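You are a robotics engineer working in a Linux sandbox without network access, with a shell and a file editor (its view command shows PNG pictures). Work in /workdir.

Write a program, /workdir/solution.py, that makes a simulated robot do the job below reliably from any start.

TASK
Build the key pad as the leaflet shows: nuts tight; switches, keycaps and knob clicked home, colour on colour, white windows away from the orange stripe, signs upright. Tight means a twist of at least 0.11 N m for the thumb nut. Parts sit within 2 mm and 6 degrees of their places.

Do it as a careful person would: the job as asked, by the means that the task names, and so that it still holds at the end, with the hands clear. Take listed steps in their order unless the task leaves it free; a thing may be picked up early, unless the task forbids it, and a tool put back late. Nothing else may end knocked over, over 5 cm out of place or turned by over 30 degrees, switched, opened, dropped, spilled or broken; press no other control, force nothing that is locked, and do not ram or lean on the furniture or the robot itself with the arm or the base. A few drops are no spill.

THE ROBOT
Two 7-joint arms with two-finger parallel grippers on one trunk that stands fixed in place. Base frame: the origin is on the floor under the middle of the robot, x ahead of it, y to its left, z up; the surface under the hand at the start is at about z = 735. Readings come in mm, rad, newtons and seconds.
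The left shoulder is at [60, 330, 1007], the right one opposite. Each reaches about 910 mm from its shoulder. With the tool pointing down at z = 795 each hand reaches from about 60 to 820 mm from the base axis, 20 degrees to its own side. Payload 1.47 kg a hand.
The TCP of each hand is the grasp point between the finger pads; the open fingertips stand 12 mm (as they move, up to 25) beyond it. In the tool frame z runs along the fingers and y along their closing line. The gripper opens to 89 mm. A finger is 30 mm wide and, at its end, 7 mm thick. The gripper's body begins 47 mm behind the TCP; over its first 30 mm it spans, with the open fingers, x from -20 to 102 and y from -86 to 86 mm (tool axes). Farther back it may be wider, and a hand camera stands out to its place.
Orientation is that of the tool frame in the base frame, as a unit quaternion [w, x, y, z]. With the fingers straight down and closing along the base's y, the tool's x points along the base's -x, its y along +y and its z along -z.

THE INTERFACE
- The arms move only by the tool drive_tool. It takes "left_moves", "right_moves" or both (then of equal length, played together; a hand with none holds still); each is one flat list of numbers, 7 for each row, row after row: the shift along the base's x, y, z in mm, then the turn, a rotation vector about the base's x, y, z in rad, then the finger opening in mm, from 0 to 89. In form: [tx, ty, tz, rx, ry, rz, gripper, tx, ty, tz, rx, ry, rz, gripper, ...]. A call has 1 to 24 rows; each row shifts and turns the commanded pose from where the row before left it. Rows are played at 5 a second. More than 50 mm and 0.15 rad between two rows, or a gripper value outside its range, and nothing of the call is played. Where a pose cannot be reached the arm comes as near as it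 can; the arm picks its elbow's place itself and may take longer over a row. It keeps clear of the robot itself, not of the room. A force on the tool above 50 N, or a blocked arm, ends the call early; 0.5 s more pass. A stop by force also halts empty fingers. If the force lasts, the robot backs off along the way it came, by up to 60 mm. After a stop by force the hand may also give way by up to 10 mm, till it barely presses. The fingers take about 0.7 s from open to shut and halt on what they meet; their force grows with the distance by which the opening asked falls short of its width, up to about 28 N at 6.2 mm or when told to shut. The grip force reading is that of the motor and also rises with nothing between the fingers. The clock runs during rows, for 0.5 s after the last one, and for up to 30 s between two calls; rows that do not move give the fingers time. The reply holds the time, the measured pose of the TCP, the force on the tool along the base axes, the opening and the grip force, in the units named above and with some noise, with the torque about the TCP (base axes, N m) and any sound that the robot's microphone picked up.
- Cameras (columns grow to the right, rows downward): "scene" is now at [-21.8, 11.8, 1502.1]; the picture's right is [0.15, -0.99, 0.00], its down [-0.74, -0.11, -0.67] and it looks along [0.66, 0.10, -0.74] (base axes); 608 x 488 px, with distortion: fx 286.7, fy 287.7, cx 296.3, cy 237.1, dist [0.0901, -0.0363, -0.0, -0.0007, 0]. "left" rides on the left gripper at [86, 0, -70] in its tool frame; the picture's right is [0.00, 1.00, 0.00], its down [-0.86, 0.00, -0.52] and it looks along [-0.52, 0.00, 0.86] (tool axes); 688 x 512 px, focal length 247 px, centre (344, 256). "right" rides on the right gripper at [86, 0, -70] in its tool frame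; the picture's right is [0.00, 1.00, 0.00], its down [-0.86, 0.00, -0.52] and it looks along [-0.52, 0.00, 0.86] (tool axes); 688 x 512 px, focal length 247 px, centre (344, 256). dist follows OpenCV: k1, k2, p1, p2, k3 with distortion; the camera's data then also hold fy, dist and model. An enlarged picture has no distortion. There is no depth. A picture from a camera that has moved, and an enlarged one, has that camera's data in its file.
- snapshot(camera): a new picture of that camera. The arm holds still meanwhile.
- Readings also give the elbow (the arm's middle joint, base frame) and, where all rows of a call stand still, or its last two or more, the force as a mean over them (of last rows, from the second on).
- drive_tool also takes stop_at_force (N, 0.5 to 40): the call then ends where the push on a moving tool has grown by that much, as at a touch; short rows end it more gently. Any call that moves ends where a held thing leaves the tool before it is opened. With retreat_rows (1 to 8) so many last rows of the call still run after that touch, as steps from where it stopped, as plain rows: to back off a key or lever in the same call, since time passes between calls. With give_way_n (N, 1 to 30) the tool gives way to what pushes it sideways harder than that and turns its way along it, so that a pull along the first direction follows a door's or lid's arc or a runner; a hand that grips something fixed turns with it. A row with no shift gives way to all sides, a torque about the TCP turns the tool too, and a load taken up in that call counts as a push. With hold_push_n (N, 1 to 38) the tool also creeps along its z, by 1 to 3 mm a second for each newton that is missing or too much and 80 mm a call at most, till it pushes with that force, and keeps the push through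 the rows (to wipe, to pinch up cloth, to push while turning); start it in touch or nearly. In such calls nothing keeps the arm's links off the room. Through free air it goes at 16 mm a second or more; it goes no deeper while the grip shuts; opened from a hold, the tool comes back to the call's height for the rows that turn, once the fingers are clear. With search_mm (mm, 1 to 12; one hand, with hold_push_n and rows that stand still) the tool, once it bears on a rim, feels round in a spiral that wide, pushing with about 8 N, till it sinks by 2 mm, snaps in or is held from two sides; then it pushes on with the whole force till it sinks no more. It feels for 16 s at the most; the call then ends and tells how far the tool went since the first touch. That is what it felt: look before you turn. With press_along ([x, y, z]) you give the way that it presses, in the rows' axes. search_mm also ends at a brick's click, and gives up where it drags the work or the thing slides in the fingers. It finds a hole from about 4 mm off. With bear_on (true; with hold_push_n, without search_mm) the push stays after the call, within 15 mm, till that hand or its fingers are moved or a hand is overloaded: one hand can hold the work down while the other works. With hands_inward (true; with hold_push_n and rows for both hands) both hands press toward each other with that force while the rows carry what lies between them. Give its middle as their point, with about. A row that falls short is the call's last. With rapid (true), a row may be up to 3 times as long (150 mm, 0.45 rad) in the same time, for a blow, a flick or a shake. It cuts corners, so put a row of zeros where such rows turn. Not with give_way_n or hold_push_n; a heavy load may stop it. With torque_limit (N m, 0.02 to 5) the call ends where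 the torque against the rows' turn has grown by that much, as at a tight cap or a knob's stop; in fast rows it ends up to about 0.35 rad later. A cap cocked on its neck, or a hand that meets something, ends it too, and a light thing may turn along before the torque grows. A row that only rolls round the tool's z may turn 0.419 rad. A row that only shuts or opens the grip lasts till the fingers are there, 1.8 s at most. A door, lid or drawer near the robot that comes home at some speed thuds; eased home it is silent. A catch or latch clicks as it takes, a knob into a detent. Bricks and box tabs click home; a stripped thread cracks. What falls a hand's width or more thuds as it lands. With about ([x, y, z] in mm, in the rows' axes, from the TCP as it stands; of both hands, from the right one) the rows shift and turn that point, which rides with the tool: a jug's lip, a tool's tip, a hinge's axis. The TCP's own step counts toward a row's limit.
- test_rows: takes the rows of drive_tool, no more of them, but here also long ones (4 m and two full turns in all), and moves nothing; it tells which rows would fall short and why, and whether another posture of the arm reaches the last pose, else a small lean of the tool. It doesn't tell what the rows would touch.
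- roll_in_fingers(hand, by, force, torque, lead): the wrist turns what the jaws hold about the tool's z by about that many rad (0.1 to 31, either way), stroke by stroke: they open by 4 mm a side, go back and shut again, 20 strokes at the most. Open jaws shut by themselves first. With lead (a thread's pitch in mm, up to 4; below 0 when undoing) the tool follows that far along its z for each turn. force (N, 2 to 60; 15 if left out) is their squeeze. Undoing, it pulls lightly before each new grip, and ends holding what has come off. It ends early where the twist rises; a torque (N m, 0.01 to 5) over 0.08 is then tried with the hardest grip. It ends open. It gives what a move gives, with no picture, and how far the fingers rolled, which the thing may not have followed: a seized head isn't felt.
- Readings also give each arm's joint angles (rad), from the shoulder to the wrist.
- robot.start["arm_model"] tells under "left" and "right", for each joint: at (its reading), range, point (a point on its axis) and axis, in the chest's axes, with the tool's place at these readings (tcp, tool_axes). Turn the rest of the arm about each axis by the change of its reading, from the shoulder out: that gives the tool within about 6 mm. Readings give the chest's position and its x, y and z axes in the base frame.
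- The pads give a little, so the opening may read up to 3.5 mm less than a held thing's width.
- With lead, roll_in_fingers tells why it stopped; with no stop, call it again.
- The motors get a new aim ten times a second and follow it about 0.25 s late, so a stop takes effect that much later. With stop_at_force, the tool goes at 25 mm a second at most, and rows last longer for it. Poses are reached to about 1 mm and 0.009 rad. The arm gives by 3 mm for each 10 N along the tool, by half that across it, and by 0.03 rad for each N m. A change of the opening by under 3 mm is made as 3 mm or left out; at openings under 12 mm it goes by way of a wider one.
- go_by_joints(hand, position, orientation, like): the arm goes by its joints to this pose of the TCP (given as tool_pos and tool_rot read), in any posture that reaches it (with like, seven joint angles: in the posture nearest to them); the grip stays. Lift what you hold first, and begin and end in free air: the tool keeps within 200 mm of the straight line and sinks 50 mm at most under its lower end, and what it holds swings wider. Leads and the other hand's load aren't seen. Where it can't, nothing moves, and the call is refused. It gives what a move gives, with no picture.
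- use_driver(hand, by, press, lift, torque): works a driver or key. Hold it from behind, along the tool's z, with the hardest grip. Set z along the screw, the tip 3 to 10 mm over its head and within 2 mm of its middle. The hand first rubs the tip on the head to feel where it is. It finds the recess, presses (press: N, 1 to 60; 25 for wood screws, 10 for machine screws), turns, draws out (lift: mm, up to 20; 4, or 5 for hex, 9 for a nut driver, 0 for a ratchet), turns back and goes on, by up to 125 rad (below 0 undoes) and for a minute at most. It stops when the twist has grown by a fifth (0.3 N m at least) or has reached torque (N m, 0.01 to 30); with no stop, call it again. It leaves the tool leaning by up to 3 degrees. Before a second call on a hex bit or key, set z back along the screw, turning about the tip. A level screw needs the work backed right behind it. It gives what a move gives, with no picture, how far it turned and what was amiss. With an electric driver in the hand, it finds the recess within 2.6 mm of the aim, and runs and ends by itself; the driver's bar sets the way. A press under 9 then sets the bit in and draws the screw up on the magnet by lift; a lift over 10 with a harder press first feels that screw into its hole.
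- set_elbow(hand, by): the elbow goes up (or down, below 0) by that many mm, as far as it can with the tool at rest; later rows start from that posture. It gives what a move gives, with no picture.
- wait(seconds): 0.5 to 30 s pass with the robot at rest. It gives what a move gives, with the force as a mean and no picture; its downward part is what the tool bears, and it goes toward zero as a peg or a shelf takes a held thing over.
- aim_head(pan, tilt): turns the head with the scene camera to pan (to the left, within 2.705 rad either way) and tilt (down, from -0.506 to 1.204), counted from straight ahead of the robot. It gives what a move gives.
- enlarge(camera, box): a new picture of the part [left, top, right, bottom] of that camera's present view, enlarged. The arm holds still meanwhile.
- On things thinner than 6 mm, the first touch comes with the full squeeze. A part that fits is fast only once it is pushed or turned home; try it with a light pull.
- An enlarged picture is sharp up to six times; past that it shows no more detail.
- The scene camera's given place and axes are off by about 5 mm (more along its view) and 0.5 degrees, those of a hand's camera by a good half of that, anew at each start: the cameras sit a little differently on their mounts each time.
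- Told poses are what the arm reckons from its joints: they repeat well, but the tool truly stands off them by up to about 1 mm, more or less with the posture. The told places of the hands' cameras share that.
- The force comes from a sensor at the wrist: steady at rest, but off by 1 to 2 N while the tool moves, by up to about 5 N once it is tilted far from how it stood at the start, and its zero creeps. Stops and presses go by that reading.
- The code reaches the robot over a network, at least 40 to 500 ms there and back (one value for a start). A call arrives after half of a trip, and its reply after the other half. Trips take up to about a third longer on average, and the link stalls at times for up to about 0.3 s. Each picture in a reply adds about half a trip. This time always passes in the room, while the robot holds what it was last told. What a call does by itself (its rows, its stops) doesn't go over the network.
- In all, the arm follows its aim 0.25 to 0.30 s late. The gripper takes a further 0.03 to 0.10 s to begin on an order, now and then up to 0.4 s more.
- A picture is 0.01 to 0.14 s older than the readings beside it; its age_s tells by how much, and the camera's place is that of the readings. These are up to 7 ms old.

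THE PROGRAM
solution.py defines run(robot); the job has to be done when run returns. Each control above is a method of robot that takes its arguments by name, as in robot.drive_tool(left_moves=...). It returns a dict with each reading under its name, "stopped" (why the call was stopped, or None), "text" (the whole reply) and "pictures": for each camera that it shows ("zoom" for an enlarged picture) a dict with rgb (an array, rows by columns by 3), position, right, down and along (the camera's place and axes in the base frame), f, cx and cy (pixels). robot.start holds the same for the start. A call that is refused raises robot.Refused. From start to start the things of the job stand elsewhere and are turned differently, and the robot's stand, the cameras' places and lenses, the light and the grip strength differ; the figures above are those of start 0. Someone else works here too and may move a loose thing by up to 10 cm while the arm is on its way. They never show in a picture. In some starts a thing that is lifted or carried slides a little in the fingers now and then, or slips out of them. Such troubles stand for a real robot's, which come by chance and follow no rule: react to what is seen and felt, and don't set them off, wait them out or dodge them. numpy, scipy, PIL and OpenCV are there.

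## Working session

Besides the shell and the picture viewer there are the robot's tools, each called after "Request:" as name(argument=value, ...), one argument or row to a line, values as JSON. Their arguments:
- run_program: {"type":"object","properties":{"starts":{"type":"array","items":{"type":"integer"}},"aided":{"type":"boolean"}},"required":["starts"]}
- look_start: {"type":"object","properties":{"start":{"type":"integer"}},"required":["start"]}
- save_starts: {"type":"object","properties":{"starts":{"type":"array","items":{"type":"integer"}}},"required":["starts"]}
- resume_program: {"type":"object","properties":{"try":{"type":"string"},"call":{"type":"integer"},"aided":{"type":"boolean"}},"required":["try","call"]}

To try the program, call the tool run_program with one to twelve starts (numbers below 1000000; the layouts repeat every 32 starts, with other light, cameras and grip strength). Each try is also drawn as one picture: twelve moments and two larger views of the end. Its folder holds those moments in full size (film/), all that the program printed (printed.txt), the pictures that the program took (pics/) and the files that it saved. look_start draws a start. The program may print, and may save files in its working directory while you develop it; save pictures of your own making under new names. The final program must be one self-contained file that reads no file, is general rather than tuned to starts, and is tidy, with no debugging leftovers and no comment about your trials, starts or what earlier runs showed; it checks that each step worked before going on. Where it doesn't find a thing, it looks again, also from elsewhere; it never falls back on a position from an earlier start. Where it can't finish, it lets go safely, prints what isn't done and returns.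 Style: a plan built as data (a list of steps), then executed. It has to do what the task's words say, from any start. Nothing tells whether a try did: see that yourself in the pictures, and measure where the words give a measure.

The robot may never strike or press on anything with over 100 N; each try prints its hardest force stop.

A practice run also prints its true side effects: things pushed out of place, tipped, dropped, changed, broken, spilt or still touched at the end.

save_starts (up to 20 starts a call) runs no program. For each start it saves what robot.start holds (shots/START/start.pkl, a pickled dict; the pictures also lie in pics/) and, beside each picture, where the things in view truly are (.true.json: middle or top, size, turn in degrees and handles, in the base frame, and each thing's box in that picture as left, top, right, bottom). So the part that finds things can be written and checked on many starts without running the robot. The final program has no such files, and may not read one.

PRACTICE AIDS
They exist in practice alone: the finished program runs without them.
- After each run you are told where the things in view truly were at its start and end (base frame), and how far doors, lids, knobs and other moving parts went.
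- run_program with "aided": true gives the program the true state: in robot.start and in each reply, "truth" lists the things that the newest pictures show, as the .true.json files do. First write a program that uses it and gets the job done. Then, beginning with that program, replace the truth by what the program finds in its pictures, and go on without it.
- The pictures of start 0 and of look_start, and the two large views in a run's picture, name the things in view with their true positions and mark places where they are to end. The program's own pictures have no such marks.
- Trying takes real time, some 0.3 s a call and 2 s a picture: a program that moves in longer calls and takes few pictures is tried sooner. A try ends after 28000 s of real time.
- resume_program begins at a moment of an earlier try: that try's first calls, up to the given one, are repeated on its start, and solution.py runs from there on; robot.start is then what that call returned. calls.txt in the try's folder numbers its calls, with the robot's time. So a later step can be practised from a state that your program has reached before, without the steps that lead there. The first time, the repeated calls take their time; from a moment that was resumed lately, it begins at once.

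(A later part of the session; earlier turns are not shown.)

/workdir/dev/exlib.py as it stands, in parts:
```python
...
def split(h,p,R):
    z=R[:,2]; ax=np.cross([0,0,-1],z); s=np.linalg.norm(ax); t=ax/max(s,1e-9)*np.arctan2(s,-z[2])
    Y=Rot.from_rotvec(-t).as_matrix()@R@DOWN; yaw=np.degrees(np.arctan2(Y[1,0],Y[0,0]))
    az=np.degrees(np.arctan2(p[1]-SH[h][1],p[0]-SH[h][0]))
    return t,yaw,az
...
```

Request:
run_program(
  starts=[24,25,26,27,28,29,30,31],
)

```text
start 24: the program ran to its end; ended at 2071 s after 1168 calls; force stops 0; side effects: none; picture: runs/029_start24/film.png
truly, at the start (base frame, mm): key pad base middle [625.0, 180.0, 752.0], turned -88.0 degrees; circuit board middle [737.0, 483.0, 761.0], turned 175.0 degrees; switch plate middle [728.0, -52.0, 753.0], turned -88.0 degrees; thumb nut middle [660.0, 11.0, 745.0], turned -88.0 degrees; thumb nut middle [679.0, -145.0, 745.0], turned -7.0 degrees; red key switch middle [606.0, 518.0, 748.0], turned -131.0 degrees; red keycap middle [567.0, -104.0, 745.0], turned -30.0 degrees; orange key switch middle [534.0, 508.0, 748.0], turned -153.0 degrees; orange keycap middle [524.0, -80.0, 741.0], turned 85.0 degrees; yellow key switch middle [507.0, 398.0, 742.0], turned -136.0 degrees; yellow keycap middle [569.0, -11.0, 745.0], turned -88.0 degrees; green key switch middle [533.0, 449.0, 747.0], turned -180.0 degrees; green keycap middle [617.0, -78.0, 745.0], turned -88.0 degrees; blue key switch middle [599.0, 486.0, 754.0], turned -85.0 degrees; blue keycap middle [615.0, 14.0, 745.0], turned -88.0 degrees; purple key switch middle [492.0, 343.0, 743.0], turned 29.0 degrees
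truly, at the end (base frame, mm): key pad base middle [420.0, -3.0, 752.0], turned -90.0 degrees; circuit board middle [420.0, -2.0, 766.0], turned -90.0 degrees; switch plate middle [420.0, -2.0, 759.0], turned -90.0 degrees; thumb nut middle [420.0, 71.0, 767.0], turned -80.0 degrees; thumb nut middle [420.0, -77.0, 767.0], turned -17.0 degrees; red key switch middle [436.0, 43.0, 763.0], turned -90.0 degrees; red keycap middle [436.0, 43.0, 773.0], turned -89.0 degrees; orange key switch middle [436.0, 24.0, 763.0], turned -90.0 degrees; orange keycap middle [436.0, 24.0, 773.0], turned -90.0 degrees; yellow key switch middle [436.0, 5.0, 763.0], turned -90.0 degrees; yellow keycap middle [436.0, 5.0, 773.0], turned -90.0 degrees; green key switch middle [436.0, -14.0, 763.0], turned -90.0 degrees; green keycap middle [436.0, -14.0, 773.0], turned -89.0 degrees; blue key switch middle [404.0, 34.0, 763.0], turned -92.0 degrees; blue keycap middle [404.0, 34.0, 773.0], turned -91.0 degrees; purple key switch middle [404.0, 15.0, 763.0], turned -90.0 degrees
yellow switch: the yellow switch is no longer there
The key pad is built.

start 25: the program ran to its end; ended at 2116 s after 1198 calls; force stops 0; side effects: none; picture: runs/029_start25/film.png
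truly, at the start (base frame, mm): key pad base middle [688.0, 132.0, 752.0], turned -98.0 degrees; circuit board middle [805.0, 354.0, 762.0], turned -98.0 degrees; switch plate middle [751.0, -114.0, 753.0], turned -98.0 degrees; thumb nut middle [605.0, -12.0, 745.0], turned 30.0 degrees; thumb nut middle [694.0, -52.0, 745.0], turned 4.0 degrees; red key switch middle [643.0, 410.0, 747.0], turned 101.0 degrees; red keycap middle [633.0, -84.0, 745.0], turned -40.0 degrees; orange key switch middle [587.0, 380.0, 742.0], turned 27.0 degrees; orange keycap middle [544.0, -130.0, 741.0], turned -4.0 degrees; yellow key switch middle [759.0, 504.0, 742.0], turned -148.0 degrees; yellow keycap middle [601.0, -46.0, 745.0], turned -98.0 degrees; green key switch middle [631.0, 319.0, 747.0], turned -26.0 degrees; green keycap middle [637.0, -121.0, 745.0], turned -98.0 degrees; blue key switch middle [906.0, 391.0, 742.0], turned -140.0 degrees; blue keycap middle [657.0, -9.0, 745.0], turned 82.0 degrees; purple key switch middle [727.0, 488.0, 743.0], turned -148.0 degrees
truly, at the end (base frame, mm): key pad base middle [420.0, -2.0, 752.0], turned -90.0 degrees; circuit board middle [421.0, -3.0, 766.0], turned -90.0 degrees; switch plate middle [420.0, -2.0, 759.0], turned -90.0 degrees; thumb nut middle [420.0, -76.0, 767.0], turned 9.0 degrees; thumb nut middle [420.0, 72.0, 767.0], turned 5.0 degrees; red key switch middle [436.0, 44.0, 763.0], turned -91.0 degrees; red keycap middle [436.0, 44.0, 773.0], turned -89.0 degrees; orange key switch middle [436.0, 25.0, 763.0], turned -91.0 degrees; orange keycap middle [436.0, 25.0, 773.0], turned -91.0 degrees; yellow key switch middle [436.0, 6.0, 763.0], turned -89.0 degrees; yellow keycap middle [436.0,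 6.0, 773.0], turned -89.0 degrees; green key switch middle [436.0, -13.0, 763.0], turned -90.0 degrees; green keycap middle [436.0, -13.0, 773.0], turned -92.0 degrees; blue key switch middle [404.0, 34.0, 763.0], turned -90.0 degrees; blue keycap middle [404.0, 34.0, 773.0], turned -89.0 degrees; purple key switch middle [404.0, 15.0, 763.0], turned -90.0 degrees
The key pad is built.

start 26: the program ran to its end; ended at 2311 s after 1228 calls; force stops 0; side effects: none; picture: runs/029_start26/film.png
truly, at the start (base frame, mm): key pad base middle [701.0, 127.0, 752.0], turned -101.0 degrees; circuit board middle [828.0, 344.0, 762.0], turned -101.0 degrees; switch plate middle [753.0, -121.0, 753.0], turned -101.0 degrees; thumb nut middle [699.0, -45.0, 745.0], turned -101.0 degrees; thumb nut middle [660.0, -43.0, 745.0], turned -137.0 degrees; red key switch middle [653.0, 311.0, 747.0], turned -10.0 degrees; red keycap middle [642.0, -88.0, 745.0], turned -149.0 degrees; orange key switch middle [687.0, 491.0, 742.0], turned 135.0 degrees; orange keycap middle [551.0, -81.0, 741.0], turned 123.0 degrees; yellow key switch middle [769.0, 355.0, 748.0], turned -129.0 degrees; yellow keycap middle [606.0, -47.0, 745.0], turned -101.0 degrees; green key switch middle [793.0, 476.0, 742.0], turned 76.0 degrees; green keycap middle [639.0, -123.0, 745.0], turned -101.0 degrees; blue key switch middle [792.0, 425.0, 748.0], turned -3.0 degrees; blue keycap middle [623.0, -15.0, 745.0], turned 70.0 degrees; purple key switch middle [628.0, 331.0, 742.0], turned -86.0 degrees
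truly, at the end (base frame, mm): key pad base middle [421.0, 1.0, 752.0], turned -90.0 degrees; circuit board middle [422.0, 1.0, 766.0], turned -90.0 degrees; switch plate middle [421.0, 1.0, 759.0], turned -89.0 degrees; thumb nut middle [422.0, -73.0, 767.0], turned -112.0 degrees; thumb nut middle [421.0, 75.0, 767.0], turned -136.0 degrees; red key switch middle [437.0, 47.0, 763.0], turned -90.0 degrees; red keycap middle [437.0, 47.0, 773.0], turned -91.0 degrees; orange key switch middle [437.0, 28.0, 763.0], turned -89.0 degrees; orange keycap middle [437.0, 28.0, 773.0], turned -92.0 degrees; yellow keycap middle [437.0, 9.0, 773.0], turned -91.0 degrees; green key switch middle [438.0, -10.0, 763.0], turned -89.0 degrees; green keycap middle [438.0, -10.0, 773.0], turned -91.0 degrees; blue keycap middle [405.0, 38.0, 773.0], turned -90.0 degrees; purple key switch middle [405.0, 18.0, 763.0], turned -89.0 degrees; purple keycap middle [405.0, 18.0, 773.0], turned -89.0 degrees; pink keycap middle [405.0, -1.0, 773.0], turned -89.0 degrees
knob: the knob is no longer there
The key pad is built.

start 27: the program ran to its end; ended at 2373 s after 1135 calls; force stops 0; side effects: none; picture: runs/029_start27/film.png
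truly, at the start (base frame, mm): key pad base middle [673.0, 115.0, 752.0], turned -93.0 degrees; circuit board middle [769.0, 347.0, 762.0], turned -93.0 degrees; switch plate middle [756.0, -129.0, 753.0], turned -96.0 degrees; thumb nut middle [607.0, -23.0, 745.0], turned -86.0 degrees; thumb nut middle [691.0, -44.0, 745.0], turned -177.0 degrees; red key switch middle [600.0, 452.0, 753.0], turned -77.0 degrees; red keycap middle [647.0, -94.0, 745.0], turned -96.0 degrees; orange key switch middle [659.0, 443.0, 746.0], turned -167.0 degrees; orange keycap middle [594.0, -157.0, 745.0], turned -96.0 degrees; yellow key switch middle [572.0, 336.0, 742.0], turned 174.0 degrees; yellow keycap middle [604.0, -66.0, 745.0], turned -96.0 degrees; green key switch middle [841.0, 364.0, 743.0], turned 72.0 degrees; green keycap middle [642.0, -140.0, 745.0], turned -96.0 degrees; blue key switch middle [717.0, 434.0, 746.0], turned -175.0 degrees; blue keycap middle [652.0, -48.0, 745.0], turned -96.0 degrees; purple key switch middle [831.0, 410.0, 756.0], turned 144.0 degrees
truly, at the end (base frame, mm): key pad base middle [421.0, -1.0, 752.0], turned -90.0 degrees; circuit board middle [422.0, -1.0, 766.0], turned -90.0 degrees; switch plate middle [422.0, 0.0, 759.0], turned -89.0 degrees; thumb nut middle [421.0, 73.0, 767.0], turned -90.0 degrees; thumb nut middle [422.0, -75.0, 767.0], turned -179.0 degrees; red key switch middle [437.0, 46.0, 763.0], turned -90.0 degrees; red keycap middle [437.0, 46.0, 773.0], turned -90.0 degrees; orange key switch middle [438.0, 27.0, 763.0], turned -89.0 degrees; orange keycap middle [438.0, 27.0, 773.0], turned -92.0 degrees; yellow key switch middle [438.0, 8.0, 763.0], turned -90.0 degrees; yellow keycap middle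 [438.0, 8.0, 773.0], turned -88.0 degrees; green key switch middle [438.0, -11.0, 763.0], turned -89.0 degrees; green keycap middle [438.0, -11.0, 773.0], turned -89.0 degrees; blue keycap middle [405.0, 36.0, 773.0], turned -89.0 degrees; purple keycap middle [406.0, 17.0, 773.0], turned -90.0 degrees; pink key switch middle [406.0, -2.0, 763.0], turned -89.0 degrees
pink switch: the pink switch is no longer there
The key pad is built.

start 28: the program ran to its end; ended at 2156 s after 1141 calls; force stops 0; side effects: none; picture: runs/029_start28/film.png
truly, at the start (base frame, mm): key pad base middle [658.0, 162.0, 752.0], turned -92.0 degrees; circuit board middle [750.0, 395.0, 762.0], turned -92.0 degrees; switch plate middle [748.0, -76.0, 753.0], turned -92.0 degrees; thumb nut middle [665.0, 19.0, 745.0], turned 27.0 degrees; thumb nut middle [671.0, -64.0, 745.0], turned 118.0 degrees; red key switch middle [643.0, 486.0, 747.0], turned -78.0 degrees; red keycap middle [591.0, -162.0, 745.0], turned 6.0 degrees; orange key switch middle [577.0, 522.0, 742.0], turned 18.0 degrees; orange keycap middle [589.0, -117.0, 745.0], turned -92.0 degrees; yellow key switch middle [684.0, 413.0, 748.0], turned -88.0 degrees; yellow keycap middle [592.0, -25.0, 745.0], turned -92.0 degrees; green key switch middle [689.0, 459.0, 748.0], turned -51.0 degrees; green keycap middle [636.0, -95.0, 745.0], turned -92.0 degrees; blue key switch middle [584.0, 394.0, 747.0], turned 178.0 degrees; blue keycap middle [595.0, 18.0, 745.0], turned 131.0 degrees; purple key switch middle [699.0, 371.0, 748.0], turned -9.0 degrees
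truly, at the end (base frame, mm): key pad base middle [419.0, -3.0, 752.0], turned -90.0 degrees; circuit board middle [419.0, -4.0, 766.0], turned -90.0 degrees; switch plate middle [419.0, -3.0, 759.0], turned -90.0 degrees; thumb nut middle [419.0, -77.0, 767.0], turned -17.0 degrees; thumb nut middle [419.0, 71.0, 767.0], turned 117.0 degrees; red key switch middle [435.0, 43.0, 763.0], turned -90.0 degrees; red keycap middle [435.0, 43.0, 773.0], turned -90.0 degrees; orange key switch middle [435.0, 24.0, 763.0], turned -90.0 degrees; orange keycap middle [435.0, 24.0, 773.0], turned -90.0 degrees; yellow key switch middle [435.0, 5.0, 763.0], turned -90.0 degrees; yellow keycap middle [435.0, 5.0, 773.0], turned -89.0 degrees; green key switch middle [435.0, -14.0, 763.0], turned -90.0 degrees; green keycap middle [435.0, -14.0, 773.0], turned -89.0 degrees; blue key switch middle [403.0, 33.0, 763.0], turned -90.0 degrees; blue keycap middle [403.0, 33.0, 773.0], turned -89.0 degrees; purple key switch middle [403.0, 14.0, 763.0], turned -91.0 degrees
The key pad is built.

start 29: the program ran to its end; ended at 2322 s after 1116 calls; force stops 0; side effects: none; picture: runs/029_start29/film.png
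truly, at the start (base frame, mm): key pad base middle [590.0, 108.0, 752.0], turned -91.0 degrees; circuit board middle [667.0, 436.0, 758.0], turned 108.0 degrees; switch plate middle [673.0, -126.0, 753.0], turned -92.0 degrees; thumb nut middle [499.0, -74.0, 745.0], turned -26.0 degrees; thumb nut middle [606.0, -109.0, 745.0], turned -92.0 degrees; red key switch middle [519.0, 251.0, 747.0], turned -176.0 degrees; red keycap middle [561.0, -99.0, 745.0], turned -92.0 degrees; orange key switch middle [543.0, 435.0, 747.0], turned -10.0 degrees; orange keycap middle [497.0, -165.0, 745.0], turned 25.0 degrees; yellow key switch middle [500.0, 337.0, 756.0], turned -82.0 degrees; yellow keycap middle [611.0, -190.0, 745.0], turned 48.0 degrees; green key switch middle [625.0, 308.0, 748.0], turned 179.0 degrees; green keycap middle [560.0, -145.0, 745.0], turned -92.0 degrees; blue key switch middle [664.0, 316.0, 748.0], turned -142.0 degrees; blue keycap middle [585.0, -60.0, 745.0], turned 101.0 degrees; purple key switch middle [479.0, 298.0, 742.0], turned -92.0 degrees
truly, at the end (base frame, mm): key pad base middle [402.0, 59.0, 752.0], turned -91.0 degrees; circuit board middle [402.0, 59.0, 766.0], turned -90.0 degrees; switch plate middle [402.0, 59.0, 759.0], turned -90.0 degrees; thumb nut middle [403.0, 133.0, 767.0], turned 0.0 degrees; thumb nut middle [401.0, -15.0, 767.0], turned -90.0 degrees; red key switch middle [418.0, 105.0, 763.0], turned -91.0 degrees; red keycap middle [418.0, 105.0, 773.0], turned -91.0 degrees; orange key switch middle [418.0, 86.0, 763.0], turned -90.0 degrees; orange keycap middle [418.0, 86.0, 773.0], turned -90.0 degrees; yellow key switch middle [418.0, 67.0, 763.0], turned -90.0 degrees; yellow keycap middle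 [418.0, 67.0, 773.0], turned -91.0 degrees; green key switch middle [418.0, 48.0, 763.0], turned -90.0 degrees; green keycap middle [418.0, 48.0, 773.0], turned -90.0 degrees; blue keycap middle [386.0, 95.0, 773.0], turned -91.0 degrees; purple key switch middle [386.0, 76.0, 763.0], turned -90.0 degrees; purple keycap middle [386.0, 76.0, 773.0], turned -91.0 degrees
The key pad is built.

start 30: the program ran to its end; ended at 2236 s after 1213 calls; force stops 0; side effects: none; picture: runs/029_start30/film.png
truly, at the start (base frame, mm): key pad base middle [639.0, 89.0, 752.0], turned -89.0 degrees; circuit board middle [761.0, 408.0, 759.0], turned -141.0 degrees; switch plate middle [739.0, -145.0, 753.0], turned -89.0 degrees; thumb nut middle [581.0, -59.0, 745.0], turned -113.0 degrees; thumb nut middle [671.0, -131.0, 745.0], turned -89.0 degrees; red key switch middle [585.0, 426.0, 756.0], turned -168.0 degrees; red keycap middle [626.0, -123.0, 745.0], turned -89.0 degrees; orange key switch middle [679.0, 303.0, 748.0], turned -19.0 degrees; orange keycap middle [581.0, -138.0, 745.0], turned 96.0 degrees; yellow key switch middle [552.0, 395.0, 748.0], turned 140.0 degrees; yellow keycap middle [670.0, -65.0, 745.0], turned 2.0 degrees; green key switch middle [719.0, 302.0, 748.0], turned -89.0 degrees; green keycap middle [627.0, -169.0, 745.0], turned -89.0 degrees; blue key switch middle [758.0, 306.0, 748.0], turned 141.0 degrees; blue keycap middle [626.0, -77.0, 745.0], turned -89.0 degrees; purple key switch middle [655.0, 326.0, 746.0], turned 179.0 degrees
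truly, at the end (base frame, mm): key pad base middle [420.0, 0.0, 752.0], turned -89.0 degrees; circuit board middle [421.0, -1.0, 766.0], turned -89.0 degrees; switch plate middle [421.0, 0.0, 759.0], turned -89.0 degrees; thumb nut middle [419.0, 74.0, 767.0], turned -108.0 degrees; thumb nut middle [422.0, -74.0, 767.0], turned -109.0 degrees; red key switch middle [436.0, 46.0, 763.0], turned -89.0 degrees; red keycap middle [436.0, 46.0, 773.0], turned -89.0 degrees; orange key switch middle [437.0, 27.0, 763.0], turned -89.0 degrees; orange keycap middle [437.0, 27.0, 773.0], turned -88.0 degrees; yellow key switch middle [437.0, 8.0, 763.0], turned -90.0 degrees; yellow keycap middle [437.0, 8.0, 773.0], turned -89.0 degrees; green key switch middle [437.0, -11.0, 763.0], turned -89.0 degrees; green keycap middle [437.0, -11.0, 773.0], turned -87.0 degrees; blue key switch middle [404.0, 36.0, 763.0], turned -89.0 degrees; blue keycap middle [404.0, 36.0, 773.0], turned -89.0 degrees; purple keycap middle [405.0, 17.0, 773.0], turned -88.0 degrees
left nut: the left nut is no longer there
orange keycap: the right hand was stopped: stopped in row 18 (right hand): the held thing left the tool; the commanded pose is now the measured one
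orange keycap: the orange keycap is not where it was
The key pad is built.

start 31: the program ran to its end; ended at 2013 s after 1156 calls; force stops 0; side effects: none; picture: runs/029_start31/film.png
truly, at the start (base frame, mm): key pad base middle [644.0, 176.0, 752.0], turned -86.0 degrees; circuit board middle [678.0, 456.0, 761.0], turned -91.0 degrees; switch plate middle [756.0, -52.0, 753.0], turned -86.0 degrees; thumb nut middle [686.0, -129.0, 745.0], turned 161.0 degrees; thumb nut middle [608.0, 53.0, 741.0], turned -131.0 degrees; red key switch middle [552.0, 328.0, 747.0], turned -176.0 degrees; red keycap middle [638.0, -85.0, 745.0], turned 25.0 degrees; orange key switch middle [544.0, 499.0, 747.0], turned 36.0 degrees; orange keycap middle [583.0, -66.0, 745.0], turned 167.0 degrees; yellow key switch middle [575.0, 565.0, 743.0], turned -82.0 degrees; yellow keycap middle [692.0, -31.0, 745.0], turned 114.0 degrees; green key switch middle [775.0, 384.0, 756.0], turned -169.0 degrees; green keycap middle [602.0, -144.0, 745.0], turned 79.0 degrees; blue key switch middle [503.0, 410.0, 743.0], turned -98.0 degrees; blue keycap middle [646.0, 30.0, 745.0], turned -180.0 degrees; purple key switch middle [749.0, 436.0, 746.0], turned -119.0 degrees
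truly, at the end (base frame, mm): key pad base middle [420.0, 1.0, 752.0], turned -90.0 degrees; circuit board middle [421.0, 1.0, 766.0], turned -90.0 degrees; switch plate middle [421.0, 0.0, 759.0], turned -90.0 degrees; thumb nut middle [421.0, 75.0, 767.0], turned 175.0 degrees; thumb nut middle [420.0, -73.0, 767.0], turned -170.0 degrees; red key switch middle [436.0, 47.0, 763.0], turned -90.0 degrees; red keycap middle [436.0, 47.0, 773.0], turned -90.0 degrees; orange key switch middle [436.0, 27.0, 763.0], turned -89.0 degrees; orange keycap middle [436.0, 27.0, 773.0], turned -89.0 degrees; yellow key switch middle [436.0, 8.0, 763.0], turned -90.0 degrees; yellow keycap middle [436.0, 8.0, 773.0], turned -87.0 degrees; green key switch middle [437.0, -11.0, 763.0], turned -89.0 degrees; green keycap middle [437.0, -11.0, 773.0], turned -88.0 degrees; blue key switch middle [404.0, 37.0, 763.0], turned -90.0 degrees; blue keycap middle [404.0, 37.0, 773.0], turned -89.0 degrees; purple keycap middle [404.0, 18.0, 773.0], turned -90.0 degrees
purple keycap: the fingers met something on the way to the purple keycap
The key pad is built.
```

```bash
cd /workdir; ls runs/029_start24 runs/029_start24/film; ls runs/029_start24/pics | sort -n | tail -6; tail -12 runs/029_start24/calls.txt | cut -c1-200
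```

```text
runs/029_start24:
calls.txt
film
film.png
pics
printed.txt
solution.py

runs/029_start24/film:
00_0s.png
01_76s.png
02_130s.png
03_188s.png
04_297s.png
05_477s.png
06_735s.png
07_954s.png
08_1178s.png
09_1377s.png
10_1698s.png
11_2071s.png
1215_zoom.json
1215_zoom.png
1226_zoom.json
1226_zoom.png
1229_zoom.json
1229_zoom.png
1157 2049.8 s test_rows
1158 2052.4 s drive_tool
1159 2053.2 s test_rows
1160 2055.6 s drive_tool
1161 2055.7 s enlarge
1162 2056.5 s test_rows
1163 2060.3 s drive_tool
1164 2060.4 s enlarge
1165 2065.4 s wait
1166 2066.8 s wait
1167 2067.4 s test_rows
1168 2071.0 s drive_tool
```

View /workdir/runs/029_start24/film.png

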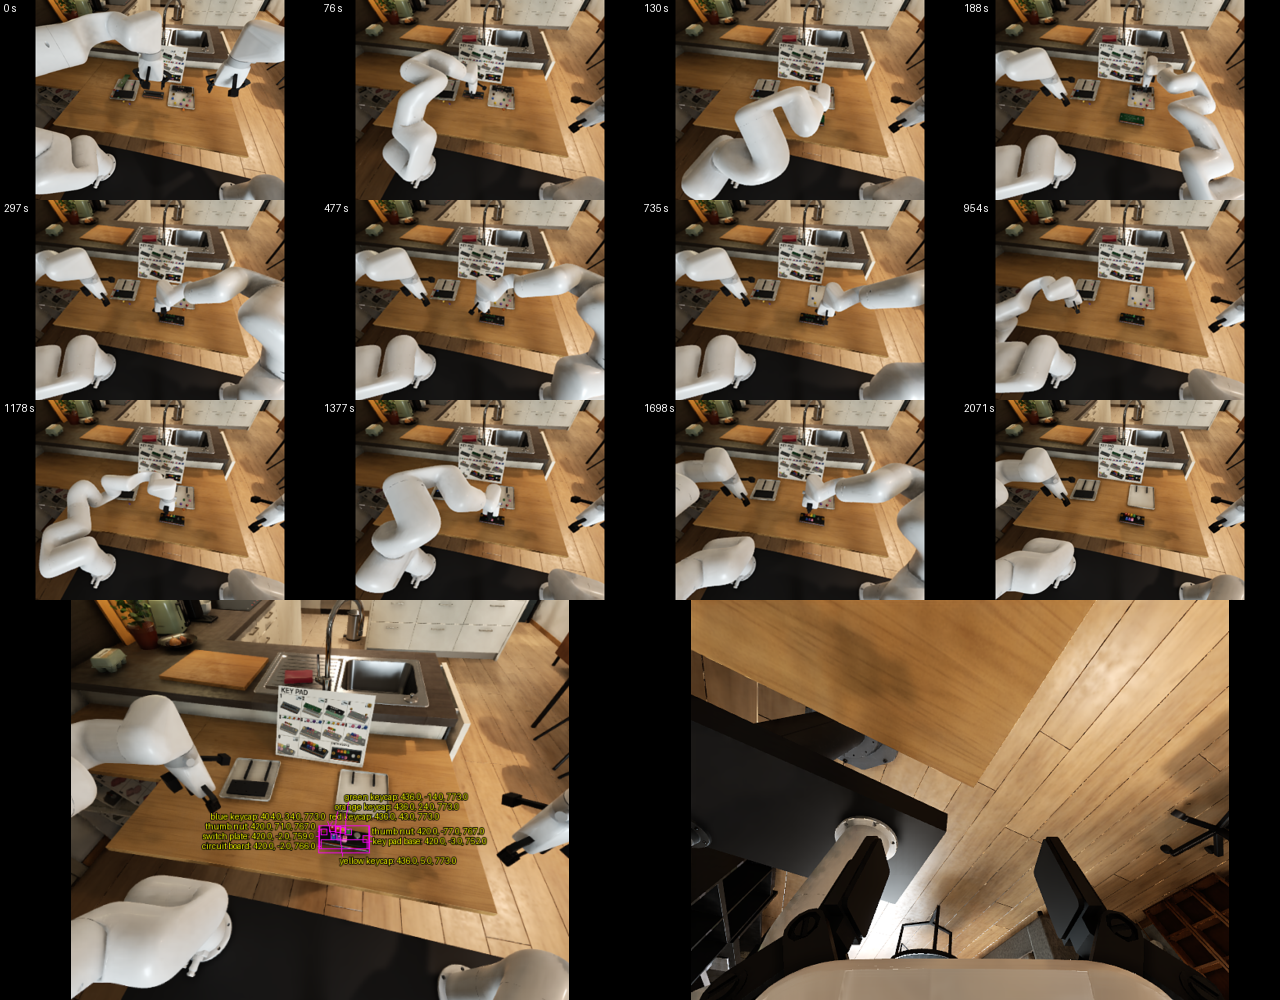

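```bash
cd /workdir; cat > dev/ends.py <<'E'
import sys,glob,os,cv2,json,numpy as np
ims=[]
for d in sorted(glob.glob(f'/workdir/runs/{sys.argv[1]}_start*'),key=lambda d:int(d.split('start')[1])):
    fs=sorted(glob.glob(d+'/pics/*_zoom.png'),key=lambda f:int(os.path.basename(f).split('_')[0]))
    best=[]
    for f in fs[-14:]:
        im=cv2.imread(f); h=cv2.cvtColor(im,cv2.COLOR_BGR2HSV); m=h[...,1]>110
        n=[((abs(h[...,0].astype(int)-k)<9)&m).sum() for k in (0,66,110,138)]; best.append((min(n),f))
    im=cv2.resize(cv2.imread(max(best)[1]),(480,357),interpolation=cv2.INTER_AREA); cv2.putText(im,d.split('_')[1]+f' {fs.index(max(best)[1])-len(fs)}',(5,20),0,.7,(0,255,255),2); ims.append(im)
ims+=[ims[0]*0]*(-len(ims)%3); cv2.imwrite('/tmp/a.png',np.vstack([np.hstack(ims[k:k+3]) for k in range(0,len(ims),3)]))
E
rm -f /tmp/a.png; python dev/ends.py 029
```

```text
(no output)
```

View /tmp/a.png

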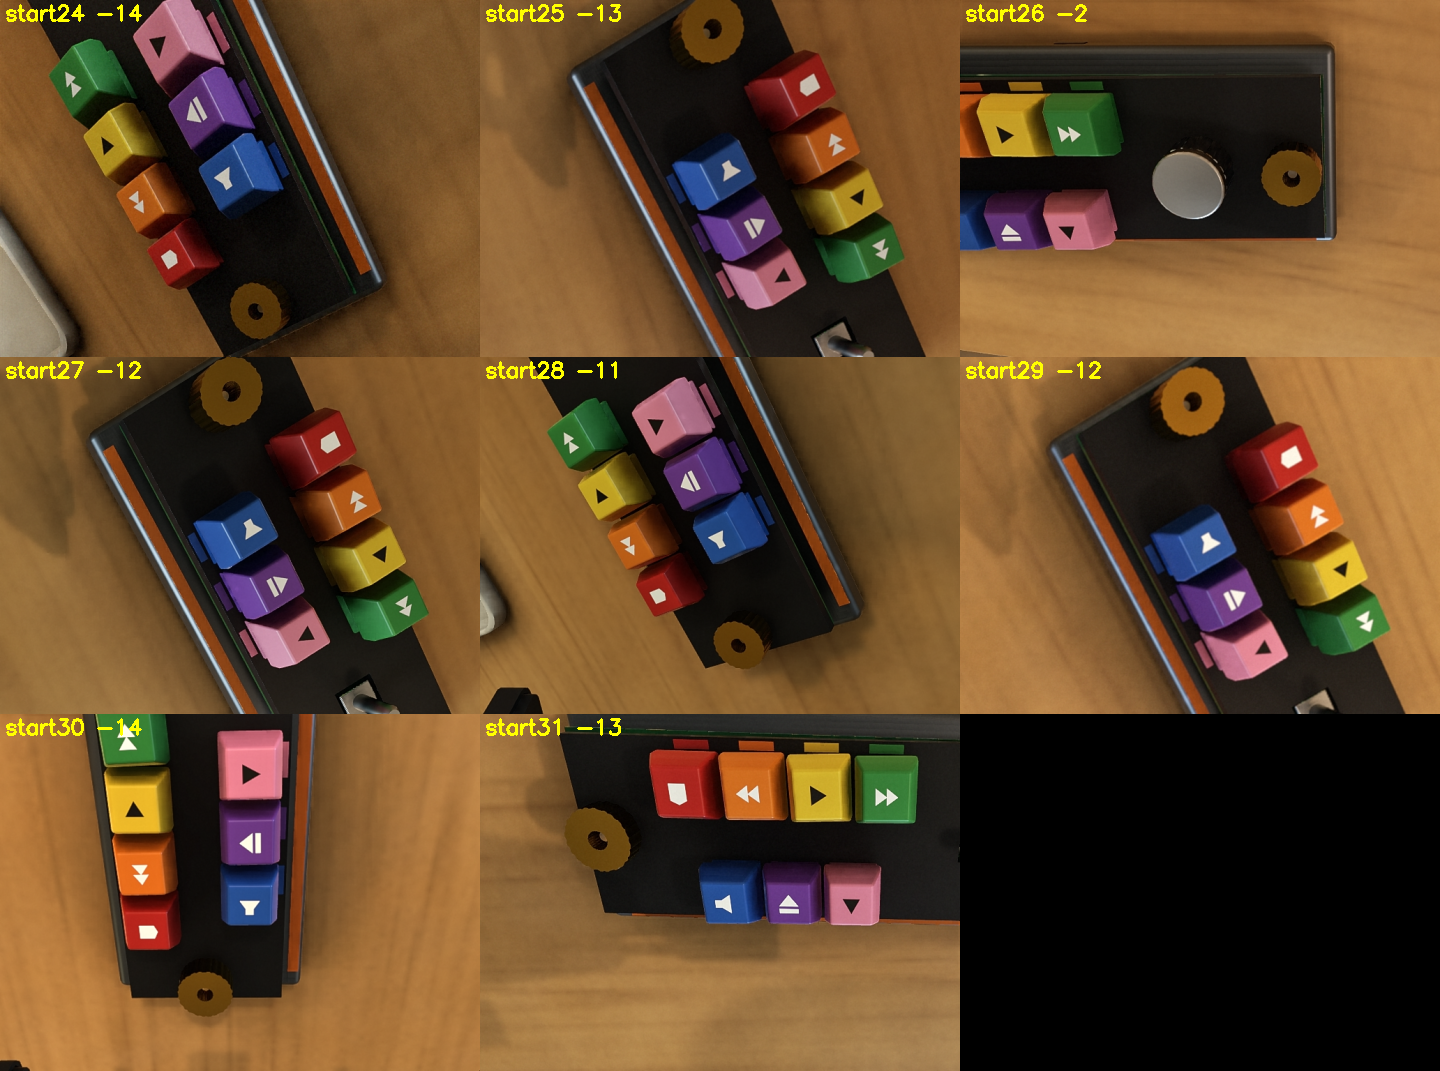

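```bash
cd /workdir; sed -i 's/for f in fs\[-14:\]/for f in fs[-int((sys.argv+[14])[2]):]/' dev/ends.py; rm -f /tmp/a.png; python dev/ends.py 029 1; for s in 24 25 26 27 28 29 30 31; do echo $s $(grep -c roll_in runs/029_start$s/calls.txt) $(cat runs/029_start$s/printed.txt | wc -l); done | tr '\n' ';'; df -h . | tail -1
```

```text
24 28 2;25 28 1;26 28 2;27 28 2;28 28 1;29 28 1;30 28 4;31 28 2;/dev/vda        252G  9.6G   72G  12% /
```

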